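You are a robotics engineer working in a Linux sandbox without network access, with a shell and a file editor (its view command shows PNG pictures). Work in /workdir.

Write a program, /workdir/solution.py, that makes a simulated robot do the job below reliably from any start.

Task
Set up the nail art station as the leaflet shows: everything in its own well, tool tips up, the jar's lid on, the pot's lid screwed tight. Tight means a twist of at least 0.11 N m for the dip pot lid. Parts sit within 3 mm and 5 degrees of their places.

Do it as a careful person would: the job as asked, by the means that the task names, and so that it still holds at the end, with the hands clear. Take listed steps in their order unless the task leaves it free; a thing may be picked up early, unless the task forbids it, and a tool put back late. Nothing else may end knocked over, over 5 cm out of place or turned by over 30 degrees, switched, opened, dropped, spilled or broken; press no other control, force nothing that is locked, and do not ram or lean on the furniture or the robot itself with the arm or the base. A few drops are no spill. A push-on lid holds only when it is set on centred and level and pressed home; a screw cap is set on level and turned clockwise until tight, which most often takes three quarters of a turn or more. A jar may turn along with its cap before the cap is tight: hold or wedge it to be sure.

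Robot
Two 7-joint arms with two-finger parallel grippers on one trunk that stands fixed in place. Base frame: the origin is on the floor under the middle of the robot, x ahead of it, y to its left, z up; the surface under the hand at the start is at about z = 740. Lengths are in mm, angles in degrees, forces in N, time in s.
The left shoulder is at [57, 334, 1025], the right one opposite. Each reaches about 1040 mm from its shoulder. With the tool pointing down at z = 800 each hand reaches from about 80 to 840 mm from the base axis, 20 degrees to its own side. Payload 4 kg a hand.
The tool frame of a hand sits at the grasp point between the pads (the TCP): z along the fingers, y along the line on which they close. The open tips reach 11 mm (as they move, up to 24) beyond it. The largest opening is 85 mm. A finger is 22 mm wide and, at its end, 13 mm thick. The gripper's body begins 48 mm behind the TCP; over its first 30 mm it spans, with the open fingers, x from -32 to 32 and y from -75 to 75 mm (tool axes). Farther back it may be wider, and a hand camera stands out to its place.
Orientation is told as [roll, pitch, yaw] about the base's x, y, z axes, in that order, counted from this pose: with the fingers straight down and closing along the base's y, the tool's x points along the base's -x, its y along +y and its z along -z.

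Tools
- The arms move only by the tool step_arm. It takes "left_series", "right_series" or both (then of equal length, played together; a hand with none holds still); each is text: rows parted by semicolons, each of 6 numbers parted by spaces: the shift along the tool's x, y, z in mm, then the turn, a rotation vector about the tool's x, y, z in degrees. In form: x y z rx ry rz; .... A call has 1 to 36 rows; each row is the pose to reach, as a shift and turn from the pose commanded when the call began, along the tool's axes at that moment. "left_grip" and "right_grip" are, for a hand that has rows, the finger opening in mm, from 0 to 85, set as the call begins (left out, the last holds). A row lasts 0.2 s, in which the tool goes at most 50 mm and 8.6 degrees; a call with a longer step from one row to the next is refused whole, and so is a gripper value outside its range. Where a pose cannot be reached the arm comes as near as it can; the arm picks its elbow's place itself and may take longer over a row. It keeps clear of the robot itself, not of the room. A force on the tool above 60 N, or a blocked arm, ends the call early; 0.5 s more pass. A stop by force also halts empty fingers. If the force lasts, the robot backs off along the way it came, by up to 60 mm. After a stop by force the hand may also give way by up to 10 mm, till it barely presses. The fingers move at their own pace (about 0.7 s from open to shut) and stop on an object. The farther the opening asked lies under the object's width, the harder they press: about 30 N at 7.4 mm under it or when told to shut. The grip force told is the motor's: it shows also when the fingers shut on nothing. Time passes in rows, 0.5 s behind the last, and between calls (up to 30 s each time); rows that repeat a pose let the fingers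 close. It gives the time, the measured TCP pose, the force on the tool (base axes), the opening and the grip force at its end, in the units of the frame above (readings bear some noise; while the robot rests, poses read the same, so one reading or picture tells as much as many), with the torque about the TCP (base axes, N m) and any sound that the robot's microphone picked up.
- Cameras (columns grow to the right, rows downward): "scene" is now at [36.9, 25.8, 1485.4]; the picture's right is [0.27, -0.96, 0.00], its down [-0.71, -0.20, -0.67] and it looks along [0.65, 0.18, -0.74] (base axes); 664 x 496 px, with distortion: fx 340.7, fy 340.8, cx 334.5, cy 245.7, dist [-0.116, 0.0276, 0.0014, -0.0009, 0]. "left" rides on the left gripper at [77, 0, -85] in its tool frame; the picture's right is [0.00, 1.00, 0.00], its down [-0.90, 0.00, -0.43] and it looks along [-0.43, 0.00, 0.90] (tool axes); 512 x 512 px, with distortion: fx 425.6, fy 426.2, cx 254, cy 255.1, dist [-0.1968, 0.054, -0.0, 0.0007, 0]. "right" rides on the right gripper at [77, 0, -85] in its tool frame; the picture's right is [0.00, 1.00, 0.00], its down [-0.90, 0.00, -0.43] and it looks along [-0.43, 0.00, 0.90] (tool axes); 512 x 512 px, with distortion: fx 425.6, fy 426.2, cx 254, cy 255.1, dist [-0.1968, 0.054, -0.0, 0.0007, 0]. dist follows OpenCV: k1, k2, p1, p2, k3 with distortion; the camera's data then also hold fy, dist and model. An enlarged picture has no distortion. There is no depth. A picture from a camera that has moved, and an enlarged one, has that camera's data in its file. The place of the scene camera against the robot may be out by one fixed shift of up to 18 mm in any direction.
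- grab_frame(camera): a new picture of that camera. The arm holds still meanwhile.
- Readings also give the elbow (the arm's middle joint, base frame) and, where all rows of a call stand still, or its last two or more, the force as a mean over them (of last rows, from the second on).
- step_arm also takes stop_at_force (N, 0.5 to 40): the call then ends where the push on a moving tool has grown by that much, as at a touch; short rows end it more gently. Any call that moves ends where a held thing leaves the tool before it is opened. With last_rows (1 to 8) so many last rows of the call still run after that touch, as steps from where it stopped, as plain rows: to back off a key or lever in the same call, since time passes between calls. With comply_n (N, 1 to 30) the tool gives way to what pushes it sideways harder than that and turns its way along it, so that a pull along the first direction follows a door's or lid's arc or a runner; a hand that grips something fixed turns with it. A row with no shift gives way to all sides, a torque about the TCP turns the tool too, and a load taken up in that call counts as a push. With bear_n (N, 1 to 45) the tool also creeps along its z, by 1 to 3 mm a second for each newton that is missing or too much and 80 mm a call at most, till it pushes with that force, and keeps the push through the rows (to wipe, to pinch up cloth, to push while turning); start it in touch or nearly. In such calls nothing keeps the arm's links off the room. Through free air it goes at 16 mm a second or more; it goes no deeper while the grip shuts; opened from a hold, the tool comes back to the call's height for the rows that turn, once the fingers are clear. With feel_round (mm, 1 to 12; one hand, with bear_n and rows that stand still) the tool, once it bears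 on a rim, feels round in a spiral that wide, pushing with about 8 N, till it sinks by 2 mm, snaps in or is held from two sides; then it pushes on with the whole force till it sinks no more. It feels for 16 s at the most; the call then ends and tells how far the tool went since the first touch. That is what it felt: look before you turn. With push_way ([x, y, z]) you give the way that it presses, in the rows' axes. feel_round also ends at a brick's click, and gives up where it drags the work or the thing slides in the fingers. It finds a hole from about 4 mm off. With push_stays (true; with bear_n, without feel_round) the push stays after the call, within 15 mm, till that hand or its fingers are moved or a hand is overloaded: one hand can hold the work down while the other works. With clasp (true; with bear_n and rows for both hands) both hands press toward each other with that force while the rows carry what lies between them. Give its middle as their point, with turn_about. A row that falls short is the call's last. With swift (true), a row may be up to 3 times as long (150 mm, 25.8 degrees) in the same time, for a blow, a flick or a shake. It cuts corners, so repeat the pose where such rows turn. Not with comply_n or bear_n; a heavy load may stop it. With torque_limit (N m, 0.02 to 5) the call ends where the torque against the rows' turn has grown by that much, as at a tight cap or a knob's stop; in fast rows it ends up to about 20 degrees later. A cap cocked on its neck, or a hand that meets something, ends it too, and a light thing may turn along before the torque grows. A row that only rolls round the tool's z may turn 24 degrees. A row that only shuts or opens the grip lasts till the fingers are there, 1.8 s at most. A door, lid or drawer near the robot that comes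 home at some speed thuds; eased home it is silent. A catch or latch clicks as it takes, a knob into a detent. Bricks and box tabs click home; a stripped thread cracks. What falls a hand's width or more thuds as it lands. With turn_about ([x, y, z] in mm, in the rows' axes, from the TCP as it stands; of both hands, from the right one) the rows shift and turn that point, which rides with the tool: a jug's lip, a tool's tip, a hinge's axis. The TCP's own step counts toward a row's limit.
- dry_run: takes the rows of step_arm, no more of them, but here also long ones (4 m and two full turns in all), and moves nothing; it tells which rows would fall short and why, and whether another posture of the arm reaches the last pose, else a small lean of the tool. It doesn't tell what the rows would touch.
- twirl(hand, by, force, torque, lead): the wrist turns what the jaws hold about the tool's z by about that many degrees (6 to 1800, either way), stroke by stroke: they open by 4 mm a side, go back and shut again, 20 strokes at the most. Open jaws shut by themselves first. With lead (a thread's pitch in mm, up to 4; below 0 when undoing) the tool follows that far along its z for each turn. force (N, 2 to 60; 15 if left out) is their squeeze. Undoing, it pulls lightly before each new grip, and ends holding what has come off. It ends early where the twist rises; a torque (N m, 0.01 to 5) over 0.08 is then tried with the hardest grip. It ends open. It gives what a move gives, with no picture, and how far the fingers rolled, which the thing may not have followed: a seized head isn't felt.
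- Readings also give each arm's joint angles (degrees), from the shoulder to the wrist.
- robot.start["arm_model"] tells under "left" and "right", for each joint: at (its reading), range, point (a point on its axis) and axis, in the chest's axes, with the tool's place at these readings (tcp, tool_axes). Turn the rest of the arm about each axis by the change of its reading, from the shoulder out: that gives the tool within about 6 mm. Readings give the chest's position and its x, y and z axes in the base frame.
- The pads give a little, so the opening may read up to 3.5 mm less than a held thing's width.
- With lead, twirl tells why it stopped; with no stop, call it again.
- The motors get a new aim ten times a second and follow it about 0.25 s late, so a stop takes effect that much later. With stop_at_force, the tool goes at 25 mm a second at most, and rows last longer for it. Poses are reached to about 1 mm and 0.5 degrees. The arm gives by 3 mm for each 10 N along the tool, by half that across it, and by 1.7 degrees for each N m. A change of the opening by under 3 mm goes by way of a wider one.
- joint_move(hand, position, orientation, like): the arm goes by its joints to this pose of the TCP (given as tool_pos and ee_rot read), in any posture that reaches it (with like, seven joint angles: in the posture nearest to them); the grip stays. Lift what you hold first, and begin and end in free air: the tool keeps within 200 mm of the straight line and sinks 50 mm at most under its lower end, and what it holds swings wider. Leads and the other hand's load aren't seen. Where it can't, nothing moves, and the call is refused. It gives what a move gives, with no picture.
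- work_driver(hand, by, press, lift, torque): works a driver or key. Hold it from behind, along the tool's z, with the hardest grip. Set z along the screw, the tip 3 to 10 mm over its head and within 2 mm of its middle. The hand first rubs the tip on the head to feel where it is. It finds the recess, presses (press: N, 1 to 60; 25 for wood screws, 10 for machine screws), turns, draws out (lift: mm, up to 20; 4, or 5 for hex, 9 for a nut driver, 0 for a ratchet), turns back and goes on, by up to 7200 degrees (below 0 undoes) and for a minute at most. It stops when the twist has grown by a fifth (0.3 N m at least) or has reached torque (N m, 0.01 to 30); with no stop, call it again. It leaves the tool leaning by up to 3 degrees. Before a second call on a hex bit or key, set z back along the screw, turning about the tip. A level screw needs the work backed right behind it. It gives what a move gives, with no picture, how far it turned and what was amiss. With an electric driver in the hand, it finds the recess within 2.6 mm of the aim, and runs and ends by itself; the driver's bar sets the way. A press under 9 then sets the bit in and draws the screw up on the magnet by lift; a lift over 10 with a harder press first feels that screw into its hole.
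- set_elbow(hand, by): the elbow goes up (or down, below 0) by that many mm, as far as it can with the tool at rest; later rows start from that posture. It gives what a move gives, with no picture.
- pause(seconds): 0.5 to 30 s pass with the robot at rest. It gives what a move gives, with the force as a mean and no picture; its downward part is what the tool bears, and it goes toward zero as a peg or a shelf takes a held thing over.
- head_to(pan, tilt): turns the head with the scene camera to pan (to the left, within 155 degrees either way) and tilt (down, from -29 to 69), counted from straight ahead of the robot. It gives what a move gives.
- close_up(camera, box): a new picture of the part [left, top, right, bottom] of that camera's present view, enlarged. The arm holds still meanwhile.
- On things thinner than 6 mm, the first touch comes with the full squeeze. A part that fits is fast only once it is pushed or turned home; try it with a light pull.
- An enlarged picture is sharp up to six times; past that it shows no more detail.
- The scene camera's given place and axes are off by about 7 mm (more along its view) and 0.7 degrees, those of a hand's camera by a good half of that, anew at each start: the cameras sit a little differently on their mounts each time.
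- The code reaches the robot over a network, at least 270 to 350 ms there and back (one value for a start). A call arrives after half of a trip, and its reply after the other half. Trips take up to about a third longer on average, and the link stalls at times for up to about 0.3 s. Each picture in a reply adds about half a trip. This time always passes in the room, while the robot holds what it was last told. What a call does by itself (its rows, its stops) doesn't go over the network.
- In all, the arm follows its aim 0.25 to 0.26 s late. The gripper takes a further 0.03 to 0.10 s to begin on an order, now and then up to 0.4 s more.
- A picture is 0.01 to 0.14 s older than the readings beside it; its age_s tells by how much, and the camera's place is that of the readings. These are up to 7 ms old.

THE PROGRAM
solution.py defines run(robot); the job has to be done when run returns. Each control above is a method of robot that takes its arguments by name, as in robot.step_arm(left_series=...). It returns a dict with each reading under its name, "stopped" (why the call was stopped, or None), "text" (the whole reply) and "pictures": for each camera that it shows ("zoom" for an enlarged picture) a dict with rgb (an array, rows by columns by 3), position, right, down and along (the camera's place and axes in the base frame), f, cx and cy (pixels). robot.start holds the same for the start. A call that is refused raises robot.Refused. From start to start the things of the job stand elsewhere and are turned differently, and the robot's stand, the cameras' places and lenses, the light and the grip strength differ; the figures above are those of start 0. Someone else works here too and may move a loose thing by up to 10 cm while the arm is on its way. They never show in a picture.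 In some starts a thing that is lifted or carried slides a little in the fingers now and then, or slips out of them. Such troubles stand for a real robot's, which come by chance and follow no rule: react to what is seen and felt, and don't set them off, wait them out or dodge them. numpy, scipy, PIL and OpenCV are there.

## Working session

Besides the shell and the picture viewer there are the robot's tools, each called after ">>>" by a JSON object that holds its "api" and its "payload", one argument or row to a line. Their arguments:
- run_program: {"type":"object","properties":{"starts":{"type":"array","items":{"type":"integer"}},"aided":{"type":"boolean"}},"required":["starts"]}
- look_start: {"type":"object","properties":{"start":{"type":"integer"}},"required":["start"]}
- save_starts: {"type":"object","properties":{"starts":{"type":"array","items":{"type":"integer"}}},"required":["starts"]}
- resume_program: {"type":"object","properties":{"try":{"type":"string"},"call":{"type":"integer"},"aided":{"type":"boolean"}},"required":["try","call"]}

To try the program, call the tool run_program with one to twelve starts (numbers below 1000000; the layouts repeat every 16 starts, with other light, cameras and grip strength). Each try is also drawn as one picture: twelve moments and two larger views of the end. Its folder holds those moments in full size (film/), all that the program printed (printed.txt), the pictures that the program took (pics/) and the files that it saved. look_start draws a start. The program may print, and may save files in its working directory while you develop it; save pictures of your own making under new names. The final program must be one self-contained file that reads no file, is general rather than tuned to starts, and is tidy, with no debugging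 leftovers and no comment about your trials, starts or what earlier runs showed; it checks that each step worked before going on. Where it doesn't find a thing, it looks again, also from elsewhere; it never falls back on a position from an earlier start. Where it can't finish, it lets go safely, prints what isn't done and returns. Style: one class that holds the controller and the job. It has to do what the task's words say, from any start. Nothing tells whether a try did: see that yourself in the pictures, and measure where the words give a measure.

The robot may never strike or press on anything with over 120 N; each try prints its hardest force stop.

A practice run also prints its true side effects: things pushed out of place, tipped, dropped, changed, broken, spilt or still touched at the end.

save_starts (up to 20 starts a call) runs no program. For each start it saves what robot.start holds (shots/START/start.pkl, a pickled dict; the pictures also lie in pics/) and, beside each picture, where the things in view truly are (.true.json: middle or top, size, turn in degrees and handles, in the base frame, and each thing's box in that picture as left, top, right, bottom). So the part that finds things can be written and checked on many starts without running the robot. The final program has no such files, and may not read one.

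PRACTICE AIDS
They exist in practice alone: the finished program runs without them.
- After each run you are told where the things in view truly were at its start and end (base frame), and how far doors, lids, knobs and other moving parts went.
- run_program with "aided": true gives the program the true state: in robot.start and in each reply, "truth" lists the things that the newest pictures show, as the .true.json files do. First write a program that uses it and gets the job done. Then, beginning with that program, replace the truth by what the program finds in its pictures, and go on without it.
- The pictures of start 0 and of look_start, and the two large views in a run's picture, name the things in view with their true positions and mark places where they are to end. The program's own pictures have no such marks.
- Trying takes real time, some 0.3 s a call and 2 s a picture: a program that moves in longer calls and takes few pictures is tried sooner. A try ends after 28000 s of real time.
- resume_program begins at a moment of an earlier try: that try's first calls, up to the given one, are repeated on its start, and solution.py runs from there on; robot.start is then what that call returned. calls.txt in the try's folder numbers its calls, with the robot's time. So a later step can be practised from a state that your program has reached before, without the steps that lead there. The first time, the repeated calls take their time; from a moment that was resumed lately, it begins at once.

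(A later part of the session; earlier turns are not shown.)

>>> {"api": "run_program", "payload": {
  "starts": [1,2,3,8],
  "aided": true
}}

```text
start 1: the program ran to its end; ended at 892 s after 577 calls; force stops 0; side effects: st pot is still touched; st pot lid is still touched; picture: runs/011_start1/film.png
truly, at the start (base frame, mm): desk organiser middle [459.0, 51.0, 757.0], turned -85.0 degrees; amber polish bottle middle [448.0, -176.0, 778.0], turned -53.0 degrees; ivory polish bottle middle [623.0, -73.0, 778.0], turned 147.0 degrees; jade polish bottle middle [334.0, -141.0, 778.0], turned -125.0 degrees; cocoa polish bottle middle [631.0, -165.0, 778.0], turned 76.0 degrees; mixing saucer middle [582.0, -281.0, 749.0], turned 25.0 degrees; dip pot middle [626.0, 231.0, 772.0], turned 42.0 degrees; wipes jar middle [347.0, 449.0, 769.0], turned -177.0 degrees; wipes jar lid middle [559.0, 383.0, 755.0], turned 81.0 degrees; marbling tool middle [442.0, 321.0, 758.0], turned -74.0 degrees; striping brush middle [456.0, 283.0, 758.0], turned -74.0 degrees; flat brush middle [429.0, 359.0, 758.0], turned -74.0 degrees; dip pot lid middle [378.0, -253.0, 747.0], turned 118.0 degrees; brush rest middle [430.0, 318.0, 749.0], turned -74.0 degrees; teal mailer right inner wall middle [443.0, 505.0, 741.0], turned to -0.0 degrees (shut 90.0, open 0.0); station leaflet middle [847.0, 157.0, 873.0], turned -84.0 degrees
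truly, at the end (base frame, mm): desk organiser middle [459.0, 51.0, 757.0], turned -85.0 degrees; amber polish bottle middle [448.0, -176.0, 778.0], turned -53.0 degrees; ivory polish bottle middle [623.0, -73.0, 778.0], turned 147.0 degrees; jade polish bottle middle [334.0, -141.0, 778.0], turned -125.0 degrees; cocoa polish bottle middle [631.0, -165.0, 778.0], turned 76.0 degrees; mixing saucer middle [582.0, -281.0, 749.0], turned 25.0 degrees; dip pot middle [623.0, 17.0, 772.0], turned -180.0 degrees; wipes jar middle [497.0, 87.0, 783.0], turned 157.0 degrees; wipes jar lid middle [496.0, 87.0, 820.0], turned 72.0 degrees; marbling tool middle [442.0, 321.0, 758.0], turned -74.0 degrees; striping brush middle [456.0, 283.0, 758.0], turned -74.0 degrees; flat brush middle [429.0, 359.0, 758.0], turned -74.0 degrees; dip pot lid middle [624.0, 17.0, 802.0], turned -136.0 degrees; station leaflet middle [847.0, 157.0, 873.0], turned -84.0 degrees; wrist rest middle [383.0, -520.0, 757.0], turned -92.0 degrees; pleated filter middle [498.0, -580.0, 750.0], turned -85.0 degrees
truly, parts that move: teal mailer right inner wall turns from 90 (shut) to 0 (open) degrees: -0 at the start, -0 to -0 on the way, -0 at the end; teal mailer right wall top turns from 90 (shut) to 0 (open) degrees: -0 at the start, -0 to -0 on the way, -0 at the end; teal mailer right front ear turns from 90 (shut) to 0 (open) degrees: -0 at the start, -0 to -0 on the way, -0 at the end; teal mailer right outer wall turns from 90 (shut) to 0 (open) degrees: -0 at the start, -0 to -0 on the way, -0 at the end
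short @settle<travel<reach_out<set_down<put_aside<recover
376 SETBACK flat brush the arm fell short @settle<travel<reach_out<set_down<put_aside<recover
384 SETBACK flat brush the arm fell short @settle<travel<reach_out<set_down<put_aside<recover
393 SETBACK flat brush the arm fell short @settle<travel<reach_out<set_down<put_aside<recover
401 SETBACK flat brush the arm fell short @settle<travel<reach_out<set_down<put_aside<recover
409 SETBACK flat brush the arm fell short @settle<travel<reach_out<set_down<put_aside<recover
418 SETBACK striping brush the arm fell short @settle<travel<reach_out<set_down<put_aside<recover
427 SETBACK striping brush the arm fell short @settle<travel<reach_out<set_down<put_aside<recover
435 SETBACK striping brush the arm fell short @settle<travel<reach_out<set_down<put_aside<recover
443 SETBACK striping brush the arm fell short @settle<travel<reach_out<set_down<put_aside<recover
451 SETBACK striping brush the arm fell short @settle<travel<reach_out<set_down<put_aside<recover
460 SETBACK marbling tool the arm fell short @settle<travel<reach_out<set_down<put_aside<recover
468 SETBACK marbling tool the arm fell short @settle<travel<reach_out<set_down<put_aside<recover
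477 SETBACK marbling tool the arm fell short @settle<travel<reach_out<set_down<put_aside<recover
485 SETBACK marbling tool the arm fell short @settle<travel<reach_out<set_down<put_aside<recover
494 SETBACK marbling tool the arm fell short @settle<travel<reach_out<set_down<put_aside<recover
503 SETBACK left the arm fell short @settle<travel<reach_out<set_down<put_aside<recover
512 SETBACK left the arm fell short @settle<travel<reach_out<set_down<put_aside<recover
520 SETBACK left the arm fell short @settle<travel<reach_out<set_down<put_aside<recover
528 SETBACK left the arm fell short @settle<travel<reach_out<set_down<put_aside<recover
536 SETBACK left the arm fell short @settle<travel<reach_out<set_down<put_aside<recover
544 SETBACK right the arm fell short @settle<travel<reach_out<set_down<put_aside<recover
552 SETBACK right the arm fell short @settle<travel<reach_out<set_down<put_aside<recover
560 SETBACK right the arm fell short @settle<travel<reach_out<set_down<put_aside<recover
568 SETBACK right the arm fell short @settle<travel<reach_out<set_down<put_aside<recover
577 SETBACK right the arm fell short @settle<travel<reach_out<set_down<put_aside<recover
not done: ['pot', 'saucer', 'cocoa', 'jade', 'ivory', 'amber', 'flat brush', 'striping brush', 'marbling tool']

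start 2: the program ran to its end; ended at 64 s after 27 calls; force stops 0; side effects: none; picture: runs/011_start2/film.png
truly, at the start (base frame, mm): desk organiser middle [504.0, 8.0, 757.0], turned -91.0 degrees; amber polish bottle middle [755.0, -181.0, 778.0], turned -176.0 degrees; ivory polish bottle middle [531.0, -251.0, 778.0], turned -155.0 degrees; jade polish bottle middle [716.0, -257.0, 778.0], turned 152.0 degrees; cocoa polish bottle middle [528.0, -191.0, 778.0], turned -170.0 degrees; mixing saucer middle [708.0, -59.0, 749.0], turned -42.0 degrees; dip pot middle [654.0, 153.0, 772.0], turned -94.0 degrees; wipes jar middle [676.0, 407.0, 769.0], turned -99.0 degrees; wipes jar lid middle [511.0, 414.0, 755.0], turned 14.0 degrees; marbling tool middle [582.0, 293.0, 758.0], turned -57.0 degrees; striping brush middle [607.0, 261.0, 758.0], turned -57.0 degrees; flat brush middle [559.0, 326.0, 758.0], turned -57.0 degrees; dip pot lid middle [452.0, -235.0, 747.0], turned 98.0 degrees; brush rest middle [572.0, 286.0, 749.0], turned -57.0 degrees; pleated filter middle [598.0, -465.0, 750.0], turned -94.0 degrees; wrist rest middle [483.0, -520.0, 757.0], turned -92.0 degrees
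truly, at the end (base frame, mm): desk organiser middle [504.0, 8.0, 757.0], turned -91.0 degrees; amber polish bottle middle [755.0, -181.0, 778.0], turned -176.0 degrees; ivory polish bottle middle [531.0, -251.0, 778.0], turned -155.0 degrees; jade polish bottle middle [716.0, -257.0, 778.0], turned 152.0 degrees; cocoa polish bottle middle [528.0, -191.0, 778.0], turned -170.0 degrees; mixing saucer middle [708.0, -59.0, 749.0], turned -42.0 degrees; dip pot middle [654.0, 153.0, 772.0], turned -94.0 degrees; wipes jar middle [676.0, 407.0, 769.0], turned -99.0 degrees; wipes jar lid middle [511.0, 414.0, 755.0], turned 14.0 degrees; marbling tool middle [582.0, 293.0, 758.0], turned -57.0 degrees; striping brush middle [607.0, 261.0, 758.0], turned -57.0 degrees; flat brush middle [559.0, 326.0, 758.0], turned -57.0 degrees; dip pot lid middle [452.0, -235.0, 747.0], turned 98.0 degrees; wrist rest middle [483.0, -520.0, 757.0], turned -92.0 degrees; teal mailer right front ear middle [465.0, 574.0, 741.0], turned to -0.0 degrees (shut 90.0, open 0.0); teal mailer right wall top middle [543.0, 535.0, 741.0], turned to -0.0 degrees (shut 90.0, open 0.0)
truly, parts that move: teal mailer right front ear turns from 90 (shut) to 0 (open) degrees: -0 at the start, -0 to -0 on the way, -0 at the end; teal mailer right inner wall turns from 90 (shut) to 0 (open) degrees: -0 at the start, -0 to -0 on the way, -0 at the end; teal mailer right wall top turns from 90 (shut) to 0 (open) degrees: -0 at the start, -0 to -0 on the way, -0 at the end; teal mailer front wall turns from 90 (shut) to 0 (open) degrees: 0 at the start, 0 to 0 on the way, 0 at the end
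10 SETBACK the organiser is not where it was @sight_organiser<calibrate<calibrate<get_ready
17 SETBACK the organiser is not where it was @sight_organiser<calibrate<calibrate<get_ready
26 SETBACK the organiser is not where it was @sight_organiser<calibrate<calibrate<get_ready
not done: ['jar', 'pot', 'jar lid', 'pot lid', 'saucer', 'cocoa', 'jade', 'ivory', 'amber', 'flat brush', 'striping brush', 'marbling tool']

start 3: the program ran to its end; ended at 921 s after 588 calls; force stops 4, the hardest at 63 N; side effects: st pot is still touched; picture: runs/011_start3/film.png
truly, at the start (base frame, mm): desk organiser middle [394.0, -4.0, 757.0], turned -95.0 degrees; amber polish bottle middle [377.0, -233.0, 778.0], turned -26.0 degrees; ivory polish bottle middle [632.0, -244.0, 778.0], turned 57.0 degrees; jade polish bottle middle [304.0, -255.0, 778.0], turned -116.0 degrees; cocoa polish bottle middle [452.0, -204.0, 778.0], turned -144.0 degrees; mixing saucer middle [528.0, -270.0, 749.0], turned 107.0 degrees; dip pot middle [547.0, 21.0, 772.0], turned 134.0 degrees; wipes jar middle [592.0, 351.0, 769.0], turned -135.0 degrees; wipes jar lid middle [575.0, 196.0, 755.0], turned -127.0 degrees; marbling tool middle [405.0, 296.0, 758.0], turned -58.0 degrees; striping brush middle [429.0, 264.0, 758.0], turned -58.0 degrees; flat brush middle [382.0, 329.0, 758.0], turned -58.0 degrees; dip pot lid middle [707.0, -293.0, 747.0], turned 179.0 degrees; brush rest middle [395.0, 289.0, 749.0], turned -58.0 degrees; station leaflet middle [766.0, 69.0, 873.0], turned -92.0 degrees; pleated filter middle [448.0, -515.0, 750.0], turned -94.0 degrees
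truly, at the end (base frame, mm): desk organiser middle [394.0, -4.0, 757.0], turned -95.0 degrees; amber polish bottle middle [377.0, -233.0, 778.0], turned -26.0 degrees; ivory polish bottle middle [632.0, -244.0, 778.0], turned 57.0 degrees; jade polish bottle middle [304.0, -255.0, 778.0], turned -116.0 degrees; cocoa polish bottle middle [452.0, -204.0, 778.0], turned -144.0 degrees; mixing saucer middle [528.0, -270.0, 749.0], turned 107.0 degrees; dip pot middle [544.0, -21.0, 772.0], turned -179.0 degrees; wipes jar middle [438.0, 24.0, 783.0], turned -170.0 degrees; wipes jar lid middle [438.0, 25.0, 820.0], turned -133.0 degrees; marbling tool middle [405.0, 296.0, 758.0], turned -58.0 degrees; striping brush middle [429.0, 264.0, 758.0], turned -58.0 degrees; flat brush middle [382.0, 329.0, 758.0], turned -58.0 degrees; dip pot lid middle [544.0, -21.0, 802.0], turned 179.0 degrees; station leaflet middle [766.0, 69.0, 873.0], turned -92.0 degrees; teal mailer right outer wall middle [393.0, 515.0, 741.0], turned to -0.0 degrees (shut 90.0, open 0.0); teal mailer right wall top middle [393.0, 485.0, 741.0], turned to -0.0 degrees (shut 90.0, open 0.0)
truly, parts that move: teal mailer right outer wall turns from 90 (shut) to 0 (open) degrees: -0 at the start, -0 to -0 on the way, -0 at the end; teal mailer right wall top turns from 90 (shut) to 0 (open) degrees: -0 at the start, -0 to -0 on the way, -0 at the end; teal mailer right inner wall turns from 90 (shut) to 0 (open) degrees: -0 at the start, -0 to -0 on the way, -0 at the end; teal mailer right front ear turns from 90 (shut) to 0 (open) degrees: -0 at the start, -0 to -0 on the way, -0 at the end; teal mailer right lid wing turns from 90 (shut) to 0 (open) degrees: 0 at the start, 0 to 0 on the way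, 0 at the end; teal mailer right back ear turns from 90 (shut) to 0 (open) degrees: 0 at the start, 0 to 0 on the way, 0 at the end
short @settle<travel<reach_out<set_down<put_aside<recover
389 SETBACK flat brush the arm fell short @settle<travel<reach_out<set_down<put_aside<recover
397 SETBACK flat brush the arm fell short @settle<travel<reach_out<set_down<put_aside<recover
406 SETBACK flat brush the arm fell short @settle<travel<reach_out<set_down<put_aside<recover
414 SETBACK flat brush the arm fell short @settle<travel<reach_out<set_down<put_aside<recover
422 SETBACK flat brush the arm fell short @settle<travel<reach_out<set_down<put_aside<recover
430 SETBACK striping brush the arm fell short @settle<travel<reach_out<set_down<put_aside<recover
438 SETBACK striping brush the arm fell short @settle<travel<reach_out<set_down<put_aside<recover
447 SETBACK striping brush the arm fell short @settle<travel<reach_out<set_down<put_aside<recover
456 SETBACK striping brush the arm fell short @settle<travel<reach_out<set_down<put_aside<recover
464 SETBACK striping brush the arm fell short @settle<travel<reach_out<set_down<put_aside<recover
472 SETBACK marbling tool the arm fell short @settle<travel<reach_out<set_down<put_aside<recover
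481 SETBACK marbling tool the arm fell short @settle<travel<reach_out<set_down<put_aside<recover
490 SETBACK marbling tool the arm fell short @settle<travel<reach_out<set_down<put_aside<recover
498 SETBACK marbling tool the arm fell short @settle<travel<reach_out<set_down<put_aside<recover
507 SETBACK marbling tool the arm fell short @settle<travel<reach_out<set_down<put_aside<recover
515 SETBACK left the arm fell short @settle<travel<reach_out<set_down<put_aside<recover
523 SETBACK left the arm fell short @settle<travel<reach_out<set_down<put_aside<recover
531 SETBACK left the arm fell short @settle<travel<reach_out<set_down<put_aside<recover
539 SETBACK left the arm fell short @settle<travel<reach_out<set_down<put_aside<recover
547 SETBACK left the arm fell short @settle<travel<reach_out<set_down<put_aside<recover
555 SETBACK right the arm fell short @settle<travel<reach_out<set_down<put_aside<recover
564 SETBACK right the arm fell short @settle<travel<reach_out<set_down<put_aside<recover
572 SETBACK right the arm fell short @settle<travel<reach_out<set_down<put_aside<recover
580 SETBACK right the arm fell short @settle<travel<reach_out<set_down<put_aside<recover
588 SETBACK right the arm fell short @settle<travel<reach_out<set_down<put_aside<recover
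not done: ['pot', 'saucer', 'cocoa', 'jade', 'ivory', 'amber', 'flat brush', 'striping brush', 'marbling tool']

start 8: the program ran to its end; ended at 1063 s after 465 calls; force stops 0; side effects: none; picture: runs/011_start8/film.png
truly, at the start (base frame, mm): desk organiser middle [517.0, 100.0, 757.0], turned 0.0 degrees; amber polish bottle middle [383.0, -105.0, 778.0], turned 163.0 degrees; ivory polish bottle middle [567.0, -58.0, 778.0], turned 36.0 degrees; jade polish bottle middle [652.0, -161.0, 778.0], turned -123.0 degrees; cocoa polish bottle middle [505.0, -233.0, 778.0], turned 92.0 degrees; mixing saucer middle [486.0, -158.0, 749.0], turned 24.0 degrees; dip pot middle [682.0, 277.0, 772.0], turned 38.0 degrees; wipes jar middle [852.0, 305.0, 769.0], turned 9.0 degrees; wipes jar lid middle [582.0, 403.0, 755.0], turned 10.0 degrees; marbling tool middle [429.0, 305.0, 758.0], turned -85.0 degrees; striping brush middle [436.0, 266.0, 758.0], turned -85.0 degrees; flat brush middle [423.0, 345.0, 758.0], turned -85.0 degrees; dip pot lid middle [612.0, -258.0, 747.0], turned 119.0 degrees; brush rest middle [417.0, 304.0, 749.0], turned -85.0 degrees; teal mailer right inner wall middle [493.0, 504.0, 741.0], turned to -0.0 degrees (shut 90.0, open 0.0); teal mailer right wall top middle [493.0, 535.0, 741.0], turned to -0.0 degrees (shut 90.0, open 0.0)
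truly, at the end (base frame, mm): desk organiser middle [517.0, 100.0, 757.0], turned 0.0 degrees; amber polish bottle middle [399.0, 58.0, 794.0], turned 178.0 degrees; ivory polish bottle middle [454.0, 58.0, 794.0], turned 0.0 degrees; jade polish bottle middle [506.0, 58.0, 794.0], turned -179.0 degrees; cocoa polish bottle middle [558.0, 58.0, 794.0], turned 137.0 degrees; mixing saucer middle [625.0, 61.0, 776.0], turned 0.0 degrees; dip pot middle [407.0, 140.0, 784.0], turned -6.0 degrees; wipes jar middle [485.0, 141.0, 783.0], turned 99.0 degrees; wipes jar lid middle [484.0, 140.0, 820.0], turned -19.0 degrees; marbling tool middle [557.0, 145.0, 813.0], turned -15.0 degrees; striping brush middle [597.0, 146.0, 816.0], turned -15.0 degrees; flat brush middle [423.0, 345.0, 758.0], turned -85.0 degrees; dip pot lid middle [407.0, 140.0, 814.0], turned 128.0 degrees; wrist rest middle [433.0, -520.0, 757.0], turned -92.0 degrees; teal mailer right front ear middle [415.0, 574.0, 741.0], turned to -0.0 degrees (shut 90.0, open 0.0); teal mailer right wall top middle [493.0, 535.0, 741.0], turned to -0.0 degrees (shut 90.0, open 0.0)
truly, parts that move: teal mailer right inner wall turns from 90 (shut) to 0 (open) degrees: -0 at the start, -0 to -0 on the way, -0 at the end; teal mailer right wall top turns from 90 (shut) to 0 (open) degrees: -0 at the start, -0 to -0 on the way, -0 at the end; teal mailer right front ear turns from 90 (shut) to 0 (open) degrees: -0 at the start, -0 to -0 on the way, -0 at the end; teal mailer right outer wall turns from 90 (shut) to 0 (open) degrees: -0 at the start, -0 to -0 on the way, -0 at the end; teal mailer right lid wing turns from 90 (shut) to 0 (open) degrees: 0 at the start, 0 to 0 on the way, 0 at the end; teal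 mailer right back ear turns from 90 (shut) to 0 (open) degrees: 0 at the start, 0 to 0 on the way, 0 at the end
124 SETBACK pot lid it could not be lined up with its place @line_up<insert<screw<put_away
158 SETBACK pot lid the pot does not sit in its place @check<put_away
161 SETBACK pot lid it is not where it was @sight<sight<pick<put_away
211 SETBACK pot lid it was not found @seek<pick<put_away
264 SETBACK pot lid the arm fell short @settle<travel<reach_out<seek<pick<put_away
381 SETBACK flat brush it is not where it was @sight<sight<pick<put_away
388 SETBACK flat brush no hand can take it to its place @plan_relay<choose<choose<pick<put_away
388 SETBACK flat brush no hand can take it to its place @plan_relay<choose<choose<pick<put_away
388 SETBACK flat brush no hand can take it to its place @plan_relay<choose<choose<pick<put_away
388 SETBACK flat brush no hand can take it to its place @plan_relay<choose<choose<pick<put_away
not done: ['pot', 'pot lid', 'flat brush']
```

```bash
cd /workdir; for s in 1 3; do echo == $s; grep -v '^   \.' runs/011_start$s/trace.txt | grep -v ' find \|choose\|organiser \[' | head -44 | cut -c1-170; done; echo == 2;  grep -v '^   \.' runs/011_start2/trace.txt
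```

```text
== 1
8 t14 r18 leaflets [751.7, 163.3, 740.0]@-83.3
18 t38 r40 mount left [3.3, -0.9, -9.9, -0.0, -0.1, -0.3] [459.1, 51.7, 739.9]@-84.8 err[0.1, 0.7, -0.1] true@-85.0/0
31 t62 r61 mount right [0.2, 3.4, -0.9, 0.2, 0.2, 0.3] [458.7, 51.7, 739.9]@-84.8 err[-0.3, 0.7, -0.1] true@-85.0/0
31 t62 r62 leaflets [756.5, 148.3, 739.9]@-84.0
36 t101 r129 sight jar 0.48 [347.0, 448.7, 739.9]@0.0 err[-0.0, -0.3, -0.1] true@-177.0/0
40 t106 r135 sight jar 0.10 [346.9, 448.8, 739.9]@0.0 err[-0.1, -0.2, -0.1] true@-177.0/0
43 t112 r139 closed jar 52.20 err[-0.5, -0.2, -0.1] true@-177.0/0
47 t120 r148 load jar [0.7, -0.2, -0.5] [0.2, -0.1, -0.2] err[0.5, 0.4, 0.5] true@158.0/0
51 t128 r156 lower jar 0.59 [0.4, -0.1]
54 t131 r160 in place jar True [0.3, 0.2] 0.00 err[-0.2, 0.2, -0.1] true@158.0/0
57 t136 r164 sight pot 0.36 [626.2, 231.3, 739.9]@42.5 err[0.2, 0.3, -0.1] true@42.0/0
60 t139 r167 sight pot 0.28 [626.4, 231.2, 739.9]@42.7 err[0.4, 0.2, -0.1] true@42.0/0
63 t146 r172 closed pot 49.90 err[-0.0, -0.2, -0.1] true@43.0/0
67 t153 r181 load pot [0.1, -0.4, -0.8] [0.3, 0.0, 0.3] err[0.7, 0.1, 0.6] true@-85.0/0
72 t163 r189 lower pot 0.89 [0.1, 0.2]
75 t166 r193 in place pot True [0.4, 0.7] -0.56 err[0.1, -0.1, -0.1] true@-85.0/0
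78 t172 r198 sight jar lid 1.71 [559.8, 382.5, 739.9]@0.0 err[0.8, -0.5, -0.1] true@81.0/0
82 t177 r202 sight jar lid 0.47 [560.2, 382.4, 739.9]@0.0 err[1.2, -0.6, -0.1] true@81.0/0
85 t182 r206 closed jar lid 15.50 err[0.6, 0.2, -0.1] true@81.0/0
87 t185 r211 load jar lid [0.3, -0.0, -0.1] [0.0, 0.0, -0.0] err[1.3, 0.7, 0.2] true@72.0/1
91 t193 r218 lower jar lid 0.31 [-0.6, 0.6]
95 t200 r227 in place jar lid True [0.3, 0.9] 0.00 err[0.4, -0.1, -0.1] true@73.0/0
98 t206 r232 sight pot lid 1.57 [378.7, -252.4, 739.9]@0.0 err[0.7, 0.6, -0.1] true@118.0/0
102 t212 r237 sight pot lid 0.32 [378.4, -252.3, 739.9]@0.0 err[0.4, 0.7, -0.1] true@118.0/0
105 t216 r241 closed pot lid 46.90 err[-0.3, 1.1, -1.1] true@118.0/1
108 t223 r249 load pot lid [0.8, -0.2, -0.9] [0.3, -0.1, 0.1] err[0.1, 0.6, 0.3] true@138.0/1
115 t234 r260 lower pot lid 5.41 [-0.6, 0.4]
117 t236 r310 twirl 532.00 the twist at the wrist rose to the torque asked for
120 t286 r314 in place pot lid True [-0.7, 0.1] 0.00 err[0.2, 0.6, -0.1] true@-47.0/0
120 t286 r314 in place pot False [0.6, 0.2] 0.65 err[0.9, 0.5, -0.1] true@-91.0/0
120 t286 r314 SETBACK pot lid the pot does not sit in its place @check<put_away
123 t292 r320 sight pot lid 0.28 [489.3, 164.4, 806.9]@-84.3 err[0.3, 0.4, -0.1] true@-47.0/0
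126 t296 r324 sight pot lid 0.44 [488.9, 164.6, 806.9]@-84.3 err[-0.1, 0.6, -0.1] true@-47.0/0
129 t301 r328 closed pot lid 46.80 err[-0.1, 1.3, -0.1] true@-46.0/0
131 t305 r333 load pot lid [0.6, -0.1, -0.6] [0.2, 0.0, 0.1] err[-0.4, -0.1, -0.3] true@44.0/1
131 t305 r333 SETBACK pot lid the pot was not seen @sight_vessel<line_up<insert<screw<put_away
140 t322 r349 SETBACK pot lid the arm fell short @settle<travel<reach_out<set_down<put_aside<recover
148 t333 r364 SETBACK pot lid the arm fell short @settle<travel<reach_out<set_down<put_aside<recover
157 t345 r377 SETBACK pot lid the arm fell short @settle<travel<reach_out<set_down<put_aside<recover
165 t355 r390 SETBACK saucer the arm fell short @settle<travel<reach_out<set_down<put_aside<recover
174 t366 r403 SETBACK saucer the arm fell short @settle<travel<reach_out<set_down<put_aside<recover
183 t378 r417 SETBACK saucer the arm fell short @settle<travel<reach_out<set_down<put_aside<recover
192 t390 r430 SETBACK saucer the arm fell short @settle<travel<reach_out<set_down<put_aside<recover
200 t400 r442 SETBACK saucer the arm fell short @settle<travel<reach_out<set_down<put_aside<recover
== 3
8 t14 r17 leaflets [668.6, 77.4, 740.0]@-92.6 [737.9, 711.5, 740.0]@-90.7
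19 t37 r36 mount left [0.1, 0.3, 2.5, 0.0, -0.0, -0.2] [394.5, -3.9, 739.9]@-94.9 err[0.5, 0.1, -0.1] true@-95.0/0
31 t62 r59 mount right [-1.6, 2.6, -4.9, 0.5, 0.0, 0.1] [394.3, -4.3, 739.9]@-95.1 err[0.3, -0.3, -0.1] true@-95.0/0
31 t62 r59 leaflets [673.8, 71.1, 739.9]@-92.3 [739.0, 697.9, 739.9]@-90.3
36 t103 r132 sight jar 1.91 [591.4, 351.1, 739.9]@-0.0 err[-0.6, 0.1, -0.1] true@-135.0/0
39 t107 r136 sight jar 0.13 [591.4, 351.2, 739.9]@-0.0 err[-0.6, 0.2, -0.1] true@-135.0/0
42 t113 r140 closed jar 52.60 err[-0.9, 0.0, -0.1] true@-135.0/0
45 t118 r147 load jar [0.2, -0.2, -0.6] [0.3, -0.1, -0.2] err[0.2, -0.1, 0.4] true@-170.0/0
51 t129 r157 lower jar 0.40 [0.4, -0.1]
54 t132 r160 in place jar True [0.0, -0.3] 0.00 err[0.3, 0.5, -0.1] true@-170.0/0
58 t143 r169 sight pot 0.45 [547.3, 21.2, 739.9]@43.8 err[0.3, 0.2, -0.1] true@134.0/0
66 t161 r180 sight pot 1.06 [547.1, 22.3, 739.9]@133.7 err[0.1, 1.3, -0.1] true@134.0/0
71 t169 r186 closed pot 49.90 err[0.2, 0.1, -0.1] true@134.0/0
74 t174 r192 load pot [0.3, 0.0, -0.6] [-0.1, 0.1, -0.2] err[-0.5, 0.4, -0.3] true@85.0/0
81 t186 r202 lower pot 0.79 [-0.7, -0.7]
84 t189 r206 in place pot True [-0.5, -0.7] -0.10 err[0.8, 1.1, -0.1] true@86.0/0
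86 t193 r211 sight jar lid 0.33 [574.4, 195.9, 739.9]@-0.0 err[-0.6, -0.1, -0.1] true@-127.0/0
90 t199 r217 sight jar lid 0.68 [575.0, 196.3, 739.9]@-0.0 err[-0.0, 0.3, -0.1] true@-127.0/0
93 t203 r220 closed jar lid 15.60 err[0.2, -0.4, -0.1] true@-127.0/0
95 t207 r225 load jar lid [0.1, -0.1, -0.2] [0.1, 0.0, 0.1] err[-0.1, 0.4, -0.2] true@-132.0/0
101 t217 r233 lower jar lid 0.09 [-0.4, 0.1]
105 t224 r241 in place jar lid True [0.6, 1.0] 0.00 err[-0.1, 0.3, -0.1] true@-133.0/0
109 t235 r248 sight pot lid 2.39 [706.7, -293.7, 739.9]@0.0 err[-0.3, -0.7, -0.1] true@179.0/0
112 t239 r252 sight pot lid 0.39 [706.3, -293.9, 739.9]@0.0 err[-0.7, -0.9, -0.1] true@179.0/0
116 t245 r256 closed pot lid 47.30 err[-1.0, -0.4, -1.1] true@179.0/1
119 t250 r263 load pot lid [0.3, 0.3, -0.8] [-0.0, -0.1, -0.0] err[-0.0, -0.1, 0.6] true@-96.0/0
126 t261 r273 lower pot lid 5.34 [-0.5, 1.3]
128 t263 r320 twirl 526.00 the twist at the wrist rose to the torque asked for
131 t312 r323 in place pot lid True [0.1, 0.9] 0.00 err[-0.4, 0.6, -0.1] true@78.0/0
131 t312 r323 in place pot False [-0.3, -0.4] 0.66 err[-0.5, -0.2, -0.1] true@79.0/0
131 t312 r323 SETBACK pot lid the pot does not sit in its place @check<put_away
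133 t318 r329 sight pot lid 1.32 [444.0, 101.4, 806.9]@85.6 err[-0.0, -0.6, -0.1] true@78.0/0
137 t324 r333 sight pot lid 0.40 [444.0, 101.0, 806.9]@85.6 err[-0.0, -1.0, -0.1] true@78.0/0
140 t328 r338 closed pot lid 46.60 err[0.3, -1.7, -1.1] true@78.0/1
143 t331 r342 load pot lid [1.2, 0.3, -1.0] [0.1, -0.1, 0.1] err[-0.1, -0.6, 0.2] true@78.0/1
143 t331 r342 SETBACK pot lid the pot was not seen @sight_vessel<line_up<insert<screw<put_away
152 t346 r357 SETBACK pot lid stopped in row 1 (right hand): the force on the tool passed its limit at 62 N (the readings are from after the stop); the commanded pose is 
161 t358 r371 SETBACK pot lid stopped in row 1 (right hand): the force on the tool passed its limit at 61 N (the readings are from after the stop); the commanded pose is 
170 t371 r386 SETBACK pot lid stopped in row 1 (right hand): the force on the tool passed its limit at 61 N (the readings are from after the stop); the commanded pose is 
178 t382 r399 SETBACK saucer stopped in row 1 (right hand): the force on the tool passed its limit at 63 N (the readings are from after the stop); the commanded pose is n
186 t392 r412 SETBACK saucer the arm fell short @settle<travel<reach_out<set_down<put_aside<recover
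194 t404 r425 SETBACK saucer the arm fell short @settle<travel<reach_out<set_down<put_aside<recover
202 t414 r436 SETBACK saucer the arm fell short @settle<travel<reach_out<set_down<put_aside<recover
211 t425 r447 SETBACK saucer the arm fell short @settle<travel<reach_out<set_down<put_aside<recover
== 2
8 t14 r18 leaflets [834.7, 65.3, 740.0]@-94.8 [880.1, 691.2, 740.0]@-89.7
10 t22 r23 SETBACK the organiser is not where it was @sight_organiser<calibrate<calibrate<get_ready
15 t29 r32 leaflets [834.7, 65.3, 740.0]@-94.8 [880.0, 690.8, 740.0]@-89.8
17 t38 r37 SETBACK the organiser is not where it was @sight_organiser<calibrate<calibrate<get_ready
22 t45 r47 leaflets [834.7, 65.3, 740.0]@-94.8 [880.1, 691.2, 740.0]@-89.7
26 t59 r56 SETBACK the organiser is not where it was @sight_organiser<calibrate<calibrate<get_ready
```

```bash
cd /workdir; grep -v '^   \.' runs/011_start8/trace.txt | grep -v 'organiser \[\|0.00 0.00' | cut -c1-150 | awk 'NR<20 || !/ find /'
```

```text
8 t14 r18 leaflets [834.7, 20.1, 740.0]@-89.4
18 t37 r40 mount left [-0.1, 4.4, -4.9, 0.2, 0.1, 0.4] [517.3, 99.6, 739.8]@-0.2 err[0.3, -0.4, -0.2] true@0.0/0
30 t63 r64 mount right [1.1, 4.5, 6.9, 0.3, 0.4, -0.1] [517.3, 100.4, 740.0]@0.2 err[0.3, 0.4, 0.0] true@0.0/0
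30 t63 r66 leaflets [840.1, 24.8, 739.9]@-88.6
30 t63 r67 find jar 0.64 0.81 [861.2, 304.6, 739.9]@-0.0 err[9.2, -0.4, -0.1] true@9.0/0
30 t63 r72 find pot 0.64 0.86 [692.8, 277.3, 739.9]@38.5 err[10.8, 0.3, -0.1] true@38.0/0
30 t63 r74 find pot lid 0.84 0.93 [630.0, -260.4, 739.9]@0.0 err[18.0, -2.4, -0.1] true@119.0/0
30 t63 r77 find amber 0.80 0.97 [396.7, -104.9, 739.9]@-0.0 err[13.7, 0.1, -0.1] true@163.0/0
30 t63 r80 find jade 0.87 0.93 [668.5, -161.2, 739.9]@54.9 err[16.5, -0.2, -0.1] true@-123.0/0
30 t63 r83 find cocoa 0.83 0.90 [521.5, -234.8, 739.9]@-0.0 err[16.5, -1.8, -0.1] true@92.0/0
30 t63 r86 find flat brush 0.60 0.76 [689.4, 21.7, 757.9]@90.9/90.0 err[265.5, -257.8, -0.1] true@-85.0/90
30 t63 r88 find striping brush 0.69 0.80 [376.5, 259.2, 757.9]@4.9/90.0 err[10.2, -0.8, -0.1] true@-85.0/90
30 t63 r90 find marbling tool 0.65 0.79 [372.4, 298.7, 757.9]@4.9/90.0 err[10.2, -0.5, -0.1] true@-85.0/90
30 t63 r97 find ivory 0.64 0.78 [581.8, -57.4, 739.9]@24.3 err[14.8, 0.6, -0.1] true@36.0/0
30 t63 r104 find saucer 0.77 0.84 [501.5, -159.5, 739.9]@0.0 err[15.5, -1.5, -0.1] true@24.0/0
30 t63 r110 find jar lid 0.54 0.78 [590.4, 400.5, 739.9]@-0.0 err[8.4, -2.5, -0.1] true@10.0/0
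30 t63 r111 choose jar left [165.0, 30.0, 0.0] cost=51.53 relay=None
34 t103 r132 find jar 0.85 0.94 [852.1, 304.6, 739.9]@-0.0 err[0.1, -0.4, -0.1] true@9.0/0
34 t103 r132 sight jar 9.14 [852.1, 304.6, 739.9]@-0.0 err[0.1, -0.4, -0.1] true@9.0/0
34 t103 r132 choose jar left [180.0, 30.0, 0.0] cost=47.27 relay=None
38 t110 r138 sight jar 0.19 [851.9, 304.5, 739.9]@0.0 err[-0.1, -0.5, -0.1] true@9.0/0
41 t116 r142 closed jar 52.10 err[-0.2, 0.1, -0.1] true@9.0/0
44 t122 r150 load jar [0.2, -0.1, -0.3] [0.0, 0.0, -0.1] err[-0.3, -0.6, 0.2] true@99.0/0
49 t132 r159 lower jar 0.50 [0.2, 0.2]
52 t135 r163 in place jar True [-0.2, 0.6] 0.00 err[-0.3, -0.5, -0.1] true@98.0/0
52 t135 r163 choose pot left [-141.5, 0.0, 0.0] cost=11.26 relay=None
54 t138 r166 sight pot 10.32 [682.5, 276.1, 739.9]@37.4 err[0.5, -0.9, -0.1] true@38.0/0
54 t138 r167 choose pot left [-142.6, 0.0, 0.0] cost=8.43 relay=None
57 t142 r170 sight pot 0.99 [681.9, 276.8, 739.9]@37.7 err[-0.1, -0.2, -0.1] true@38.0/0
60 t148 r174 closed pot 50.00 err[-0.2, -0.1, -0.1] true@38.0/0
63 t153 r180 load pot [-0.2, 0.1, -0.4] [-0.4, -0.1, 0.7] err[-0.3, 0.2, 0.1] true@0.0/0
67 t162 r188 lower pot 0.47 [-0.2, -0.0]
70 t165 r192 in place pot True [0.3, 0.1] 1.11 err[0.3, -0.0, -0.1] true@1.0/0
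70 t165 r192 choose jar lid left [180.0, 0.0, 0.0] cost=14.54 relay=None
72 t169 r195 sight jar lid 1.79 [582.7, 401.7, 739.9]@0.0 err[0.7, -1.3, -0.1] true@10.0/0
72 t169 r196 choose jar lid left [-180.0, 0.0, 0.0] cost=12.92 relay=None
75 t173 r199 sight jar lid 0.95 [582.4, 402.6, 739.9]@0.0 err[0.4, -0.4, -0.1] true@10.0/0
78 t178 r203 closed jar lid 15.60 err[0.3, -0.1, -0.1] true@10.0/0
80 t182 r208 load jar lid [-0.1, -0.2, -0.1] [0.0, 0.1, -0.2] err[-0.6, 0.1, 0.0] true@-20.0/0
84 t190 r214 lower jar lid 0.20 [-0.6, -0.6]
88 t197 r224 in place jar lid True [-0.3, -0.7] 0.00 err[0.0, -0.0, -0.1] true@-19.0/0
88 t197 r224 choose pot lid right [-180.0, 0.0, 0.0] cost=27.23 relay=None
91 t206 r230 sight pot lid 18.90 [611.3, -257.5, 739.9]@-0.0 err[-0.7, 0.5, -0.1] true@119.0/0
91 t206 r232 choose pot lid right [180.0, 0.0, 0.0] cost=24.75 relay=None
94 t211 r236 sight pot lid 0.35 [611.6, -257.2, 739.9]@-0.0 err[-0.4, 0.8, -0.1] true@119.0/0
97 t216 r240 closed pot lid 47.10 err[-0.9, -0.0, -1.1] true@119.0/0
99 t221 r246 load pot lid [0.3, -0.5, -0.9] [0.1, -0.1, -0.1] err[-0.8, -0.1, -0.0] true@164.0/0
103 t228 r251 lower pot lid 9.04 [0.7, 0.2]
106 t232 r255 lower pot lid 7.84 [0.0, -0.1]
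108 t235 r258 lower pot lid 7.74 [0.1, 0.6]
110 t238 r263 load pot lid [0.2, -0.0, -0.8] [-0.1, -0.3, 0.1] err[-0.6, -1.0, 1.1] true@-151.0/3
117 t255 r286 load pot lid [0.2, 0.0, -0.2] [-0.1, -0.3, 0.0] err[-0.7, -0.8, 1.2] true@-150.0/3
119 t259 r291 load pot lid [-0.1, 0.0, 0.1] [-0.1, -0.2, 0.0] err[-0.4, -0.4, 1.5] true@-151.0/3
124 t266 r304 SETBACK pot lid it could not be lined up with its place @line_up<insert<screw<put_away
131 t284 r320 load pot lid [0.1, 0.0, -0.1] [-0.0, -0.4, -0.1] err[0.0, -0.1, 1.0] true@-62.0/3
136 t292 r328 choose pot lid right [-135.4, -0.1, 0.2] cost=28.12 relay=None
138 t298 r331 sight pot lid 1.30 [470.2, -58.3, 741.9]@179.6 err[0.2, 0.7, 1.9] true@-62.0/0
138 t298 r333 choose pot lid right [-135.4, -0.1, 0.2] cost=24.75 relay=None
141 t303 r337 sight pot lid 0.18 [470.3, -58.4, 741.9]@179.6 err[0.3, 0.6, 1.9] true@-62.0/0
144 t308 r341 closed pot lid 47.30 err[0.7, 0.6, 0.9] true@-62.0/0
146 t312 r347 load pot lid [-0.9, -0.5, 0.7] [-0.0, -0.0, -0.1] err[-0.1, 0.5, 0.3] true@-60.0/0
148 t315 r351 load pot lid [-0.2, 0.0, 0.3] [-0.1, 0.0, -0.2] err[0.5, -0.1, 0.9] true@-45.0/0
151 t322 r358 lower pot lid 8.35 [-0.3, 0.4]
153 t325 r362 lower pot lid 5.35 [-0.9, -0.1]
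155 t327 r418 twirl 522.00 the twist at the wrist rose to the torque asked for
158 t376 r422 in place pot lid True [-0.7, 0.4] 0.00 err[0.5, 0.0, 0.4] true@128.0/0
158 t376 r422 in place pot False [1.1, 0.0] 1.18 err[1.1, -0.4, 0.4] true@-6.0/0
158 t376 r422 SETBACK pot lid the pot does not sit in its place @check<put_away
158 t376 r423 choose pot lid left [-179.2, 0.0, 0.0] cost=37.91 relay=None
161 t386 r430 SETBACK pot lid it is not where it was @sight<sight<pick<put_away
211 t539 r562 SETBACK pot lid it was not found @seek<pick<put_away
264 t689 r680 SETBACK pot lid the arm fell short @settle<travel<reach_out<seek<pick<put_away
264 t689 r681 choose saucer left [150.0, 0.0, 0.0] cost=28.87 relay=None
268 t700 r688 sight saucer 15.57 [486.0, -158.3, 739.9]@-0.0 err[-0.0, -0.3, -0.1] true@24.0/0
268 t700 r690 choose saucer left [143.8, 0.0, 0.0] cost=24.54 relay=None
272 t707 r695 sight saucer 0.60 [485.5, -157.9, 739.9]@23.8 err[-0.5, 0.1, -0.1] true@24.0/0
275 t712 r699 closed saucer 55.90 err[-0.5, 0.1, -0.1] true@24.0/0
278 t717 r704 load saucer [0.1, -0.1, -0.2] [0.2, -0.0, -0.1] err[0.2, 0.4, 0.4] true@1.0/0
281 t720 r709 load saucer [0.1, -0.0, -0.1] [0.1, 0.0, -0.0] err[0.2, 0.1, 0.4] true@0.0/0
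283 t725 r712 lower saucer 13.11 [1.1, 0.3]
285 t728 r714 lower saucer 7.00 [-0.3, 0.4]
287 t731 r717 lower saucer 7.10 [0.1, -0.2]
290 t734 r722 load saucer [-5.4, 0.0, 3.3] [0.0, -10.0, -0.1] err[-1.7, 4.1, -8.7] true@0.0/2
294 t742 r730 lower saucer -0.53 [-0.6, -1.7]
297 t746 r734 in place saucer True [0.1, 0.2] 0.23 err[-0.1, 0.1, -0.5] true@0.0/0
297 t746 r734 choose cocoa right [180.0, 0.0, 0.0] cost=2.93 relay=None
300 t755 r741 sight cocoa 0.75 [504.7, -232.4, 739.9]@0.0 err[-0.3, 0.6, -0.1] true@92.0/0
300 t755 r742 choose cocoa right [-180.0, 0.0, 0.0] cost=0.82 relay=None
303 t759 r745 sight cocoa 0.28 [504.6, -232.7, 739.9]@0.0 err[-0.4, 0.3, -0.1] true@92.0/0
306 t765 r749 closed cocoa 21.10 err[-0.9, 0.4, -0.1] true@92.0/1
309 t770 r756 load cocoa [0.1, 0.1, -0.1] [-0.7, 0.1, 0.1] err[-0.9, 0.2, -0.5] true@137.0/1
314 t778 r763 lower cocoa 15.60 [-0.5, -0.1]
316 t781 r766 lower cocoa 15.59 [-0.1, 0.3]
319 t787 r772 lower cocoa 0.49 [-0.1, -0.1]
322 t790 r775 in place cocoa True [0.1, -0.4] 0.00 err[-0.9, -0.3, -0.5] true@137.0/0
322 t790 r775 choose jade right [-123.6, 0.0, 0.0] cost=4.50 relay=None
324 t794 r778 sight jade 16.99 [651.5, -160.6, 739.9]@54.9 err[-0.5, 0.4, -0.1] true@-123.0/0
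324 t794 r778 choose jade right [-125.1, 0.0, 0.0] cost=3.00 relay=None
327 t797 r782 sight jade 0.63 [651.0, -161.0, 739.9]@56.4 err[-1.0, 0.0, -0.1] true@-123.0/0
331 t804 r786 closed jade 20.70 err[-0.9, -0.3, -0.1] true@-123.0/0
334 t809 r792 load jade [0.2, -0.2, -0.1] [-0.3, 0.1, 0.1] err[-0.6, 0.5, 0.0] true@-180.0/1
338 t818 r800 lower jade 0.53 [-0.4, 0.1]
341 t821 r803 in place jade True [-0.1, -0.2] 0.63 err[-1.3, 0.6, -0.5] true@-179.0/0
341 t821 r803 choose ivory right [-146.8, 0.0, 0.0] cost=3.46 relay=None
343 t824 r806 sight ivory 1.79 [566.6, -57.5, 739.9]@36.4 err[-0.4, 0.5, -0.1] true@36.0/0
343 t824 r806 choose ivory right [-143.6, 0.0, 0.0] cost=2.24 relay=None
346 t827 r809 sight ivory 0.25 [566.4, -57.6, 739.9]@36.0 err[-0.6, 0.4, -0.1] true@36.0/0
350 t834 r814 closed ivory 20.60 err[-0.8, -1.0, -0.1] true@36.0/1
353 t838 r820 load ivory [0.4, -0.2, 0.1] [-0.3, 0.3, -0.0] err[-1.1, 0.1, 0.3] true@0.0/0
356 t847 r828 lower ivory 0.40 [-0.0, -1.0]
359 t850 r832 in place ivory True [-0.2, -0.6] 2.27 err[-0.9, -0.1, -0.5] true@0.0/0
359 t850 r833 choose amber right [-165.0, 0.0, 0.0] cost=2.34 relay=None
361 t853 r836 sight amber 0.41 [382.0, -104.1, 739.9]@-0.0 err[-1.0, 0.9, -0.1] true@163.0/0
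361 t853 r836 choose amber right [-165.0, 0.0, 0.0] cost=1.24 relay=None
364 t857 r840 sight amber 0.52 [381.6, -104.4, 739.9]@-0.0 err[-1.4, 0.6, -0.1] true@163.0/0
367 t863 r844 closed amber 20.80 err[-0.2, -0.2, -0.1] true@163.0/1
370 t867 r850 load amber [0.4, -0.0, -0.1] [-0.5, 0.4, 0.0] err[-1.1, -0.3, -0.8] true@178.0/0
374 t876 r857 lower amber 0.79 [-0.9, -0.4]
377 t879 r861 in place amber True [-0.9, -0.6] 0.00 err[-1.0, 0.1, -0.5] true@178.0/0
377 t879 r861 choose flat brush left [-175.3, 0.0, 0.0] cost=6.97 relay=[400.2, -84.1, 743.9]@4.7/90.0
381 t888 r868 SETBACK flat brush it is not where it was @sight<sight<pick<put_away
388 t897 r889 SETBACK flat brush no hand can take it to its place @plan_relay<choose<choose<pick<put_away
388 t897 r889 SETBACK flat brush no hand can take it to its place @plan_relay<choose<choose<pick<put_away
388 t897 r889 SETBACK flat brush no hand can take it to its place @plan_relay<choose<choose<pick<put_away
388 t897 r889 SETBACK flat brush no hand can take it to its place @plan_relay<choose<choose<pick<put_away
388 t897 r889 choose striping brush left [-175.0, 0.0, 0.0] cost=17.13 relay=[400.2, -84.3, 743.9]@5.0/90.0
390 t915 r898 sight striping brush 11.45 [365.0, 259.2, 757.9]@5.2/90.0 err[-1.2, -0.5, -0.1] true@-85.0/90
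390 t915 r899 choose striping brush right [-174.8, 0.0, 0.0] cost=31.58 relay=None
394 t926 r906 sight striping brush 0.54 [364.9, 259.7, 758.0]@5.6/90.0 err[-1.4, 0.5, 0.0] true@-85.0/90
398 t932 r910 closed striping brush 7.50 err[-1.2, -0.2, 0.0] true@-84.0/90
400 t938 r917 load striping brush [0.1, -0.4, 0.0] [0.0, 0.0, -0.0] err[-0.3, -0.2, -0.7] true@0.0/45
405 t951 r926 closed striping brush 7.20 err[-0.3, -0.5, -0.3] true@0.0/45
411 t961 r938 load striping brush [-0.1, -0.1, -0.2] [-0.1, 0.1, 0.0] err[-0.4, -0.1, -0.6] true@-15.0/0
414 t969 r944 lower striping brush -0.52 [-0.4, 0.9]
417 t972 r948 in place striping brush True [-0.1, 0.6] 0.00 err[-0.9, -0.2, -0.0] true@-15.0/0
417 t972 r948 choose marbling tool left [-175.1, 0.0, 0.0] cost=4.33 relay=[400.2, -84.3, 743.9]@4.9/90.0
419 t976 r952 sight marbling tool 10.47 [362.0, 299.4, 757.9]@5.1/90.0 err[-0.3, 0.4, -0.1] true@-85.0/90
419 t976 r952 choose marbling tool left [-174.9, 0.0, 0.0] cost=3.81 relay=[400.2, -84.5, 743.9]@5.1/90.0
422 t980 r955 sight marbling tool 1.39 [361.1, 299.2, 756.9]@5.2/90.0 err[-1.2, 0.3, -1.1] true@-85.0/90
425 t984 r959 closed marbling tool 7.60 err[-1.5, 0.1, -1.1] true@-85.0/90
428 t990 r967 load marbling tool [-0.0, -0.6, -0.3] [0.0, -0.1, 0.5] err[-1.5, -0.3, -0.9] true@-85.0/90
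433 t999 r973 choose marbling tool right [-174.8, 0.0, 0.0] cost=17.95 relay=None
436 t1008 r979 sight marbling tool 3.76 [400.8, -85.3, 742.8]@5.8/89.8 err[-0.5, 0.4, -0.9] true@-84.0/90
436 t1008 r979 choose marbling tool right [-174.2, 0.0, 0.0] cost=14.81 relay=None
439 t1012 r982 sight marbling tool 0.54 [400.4, -85.3, 743.2]@5.8/89.8 err[-0.9, 0.5, -0.6] true@-84.0/90
442 t1016 r986 closed marbling tool 7.70 err[-1.0, -0.5, -0.6] true@-84.0/90
444 t1021 r992 load marbling tool [0.1, -0.5, -0.7] [0.0, -0.0, 0.0] err[-0.2, 0.4, -0.3] true@0.0/45
448 t1033 r1001 closed marbling tool 7.40 err[-0.4, -0.1, -0.1] true@0.0/45
454 t1044 r1013 load marbling tool [0.5, -0.2, 0.2] [-0.0, 0.1, 0.0] err[-0.6, 0.3, -1.0] true@-15.0/0
461 t1056 r1025 lower marbling tool -0.67 [-1.2, -0.6]
464 t1059 r1029 in place marbling tool True [-0.8, -0.2] 0.00 err[-0.4, -0.1, -0.0] true@-15.0/0
```

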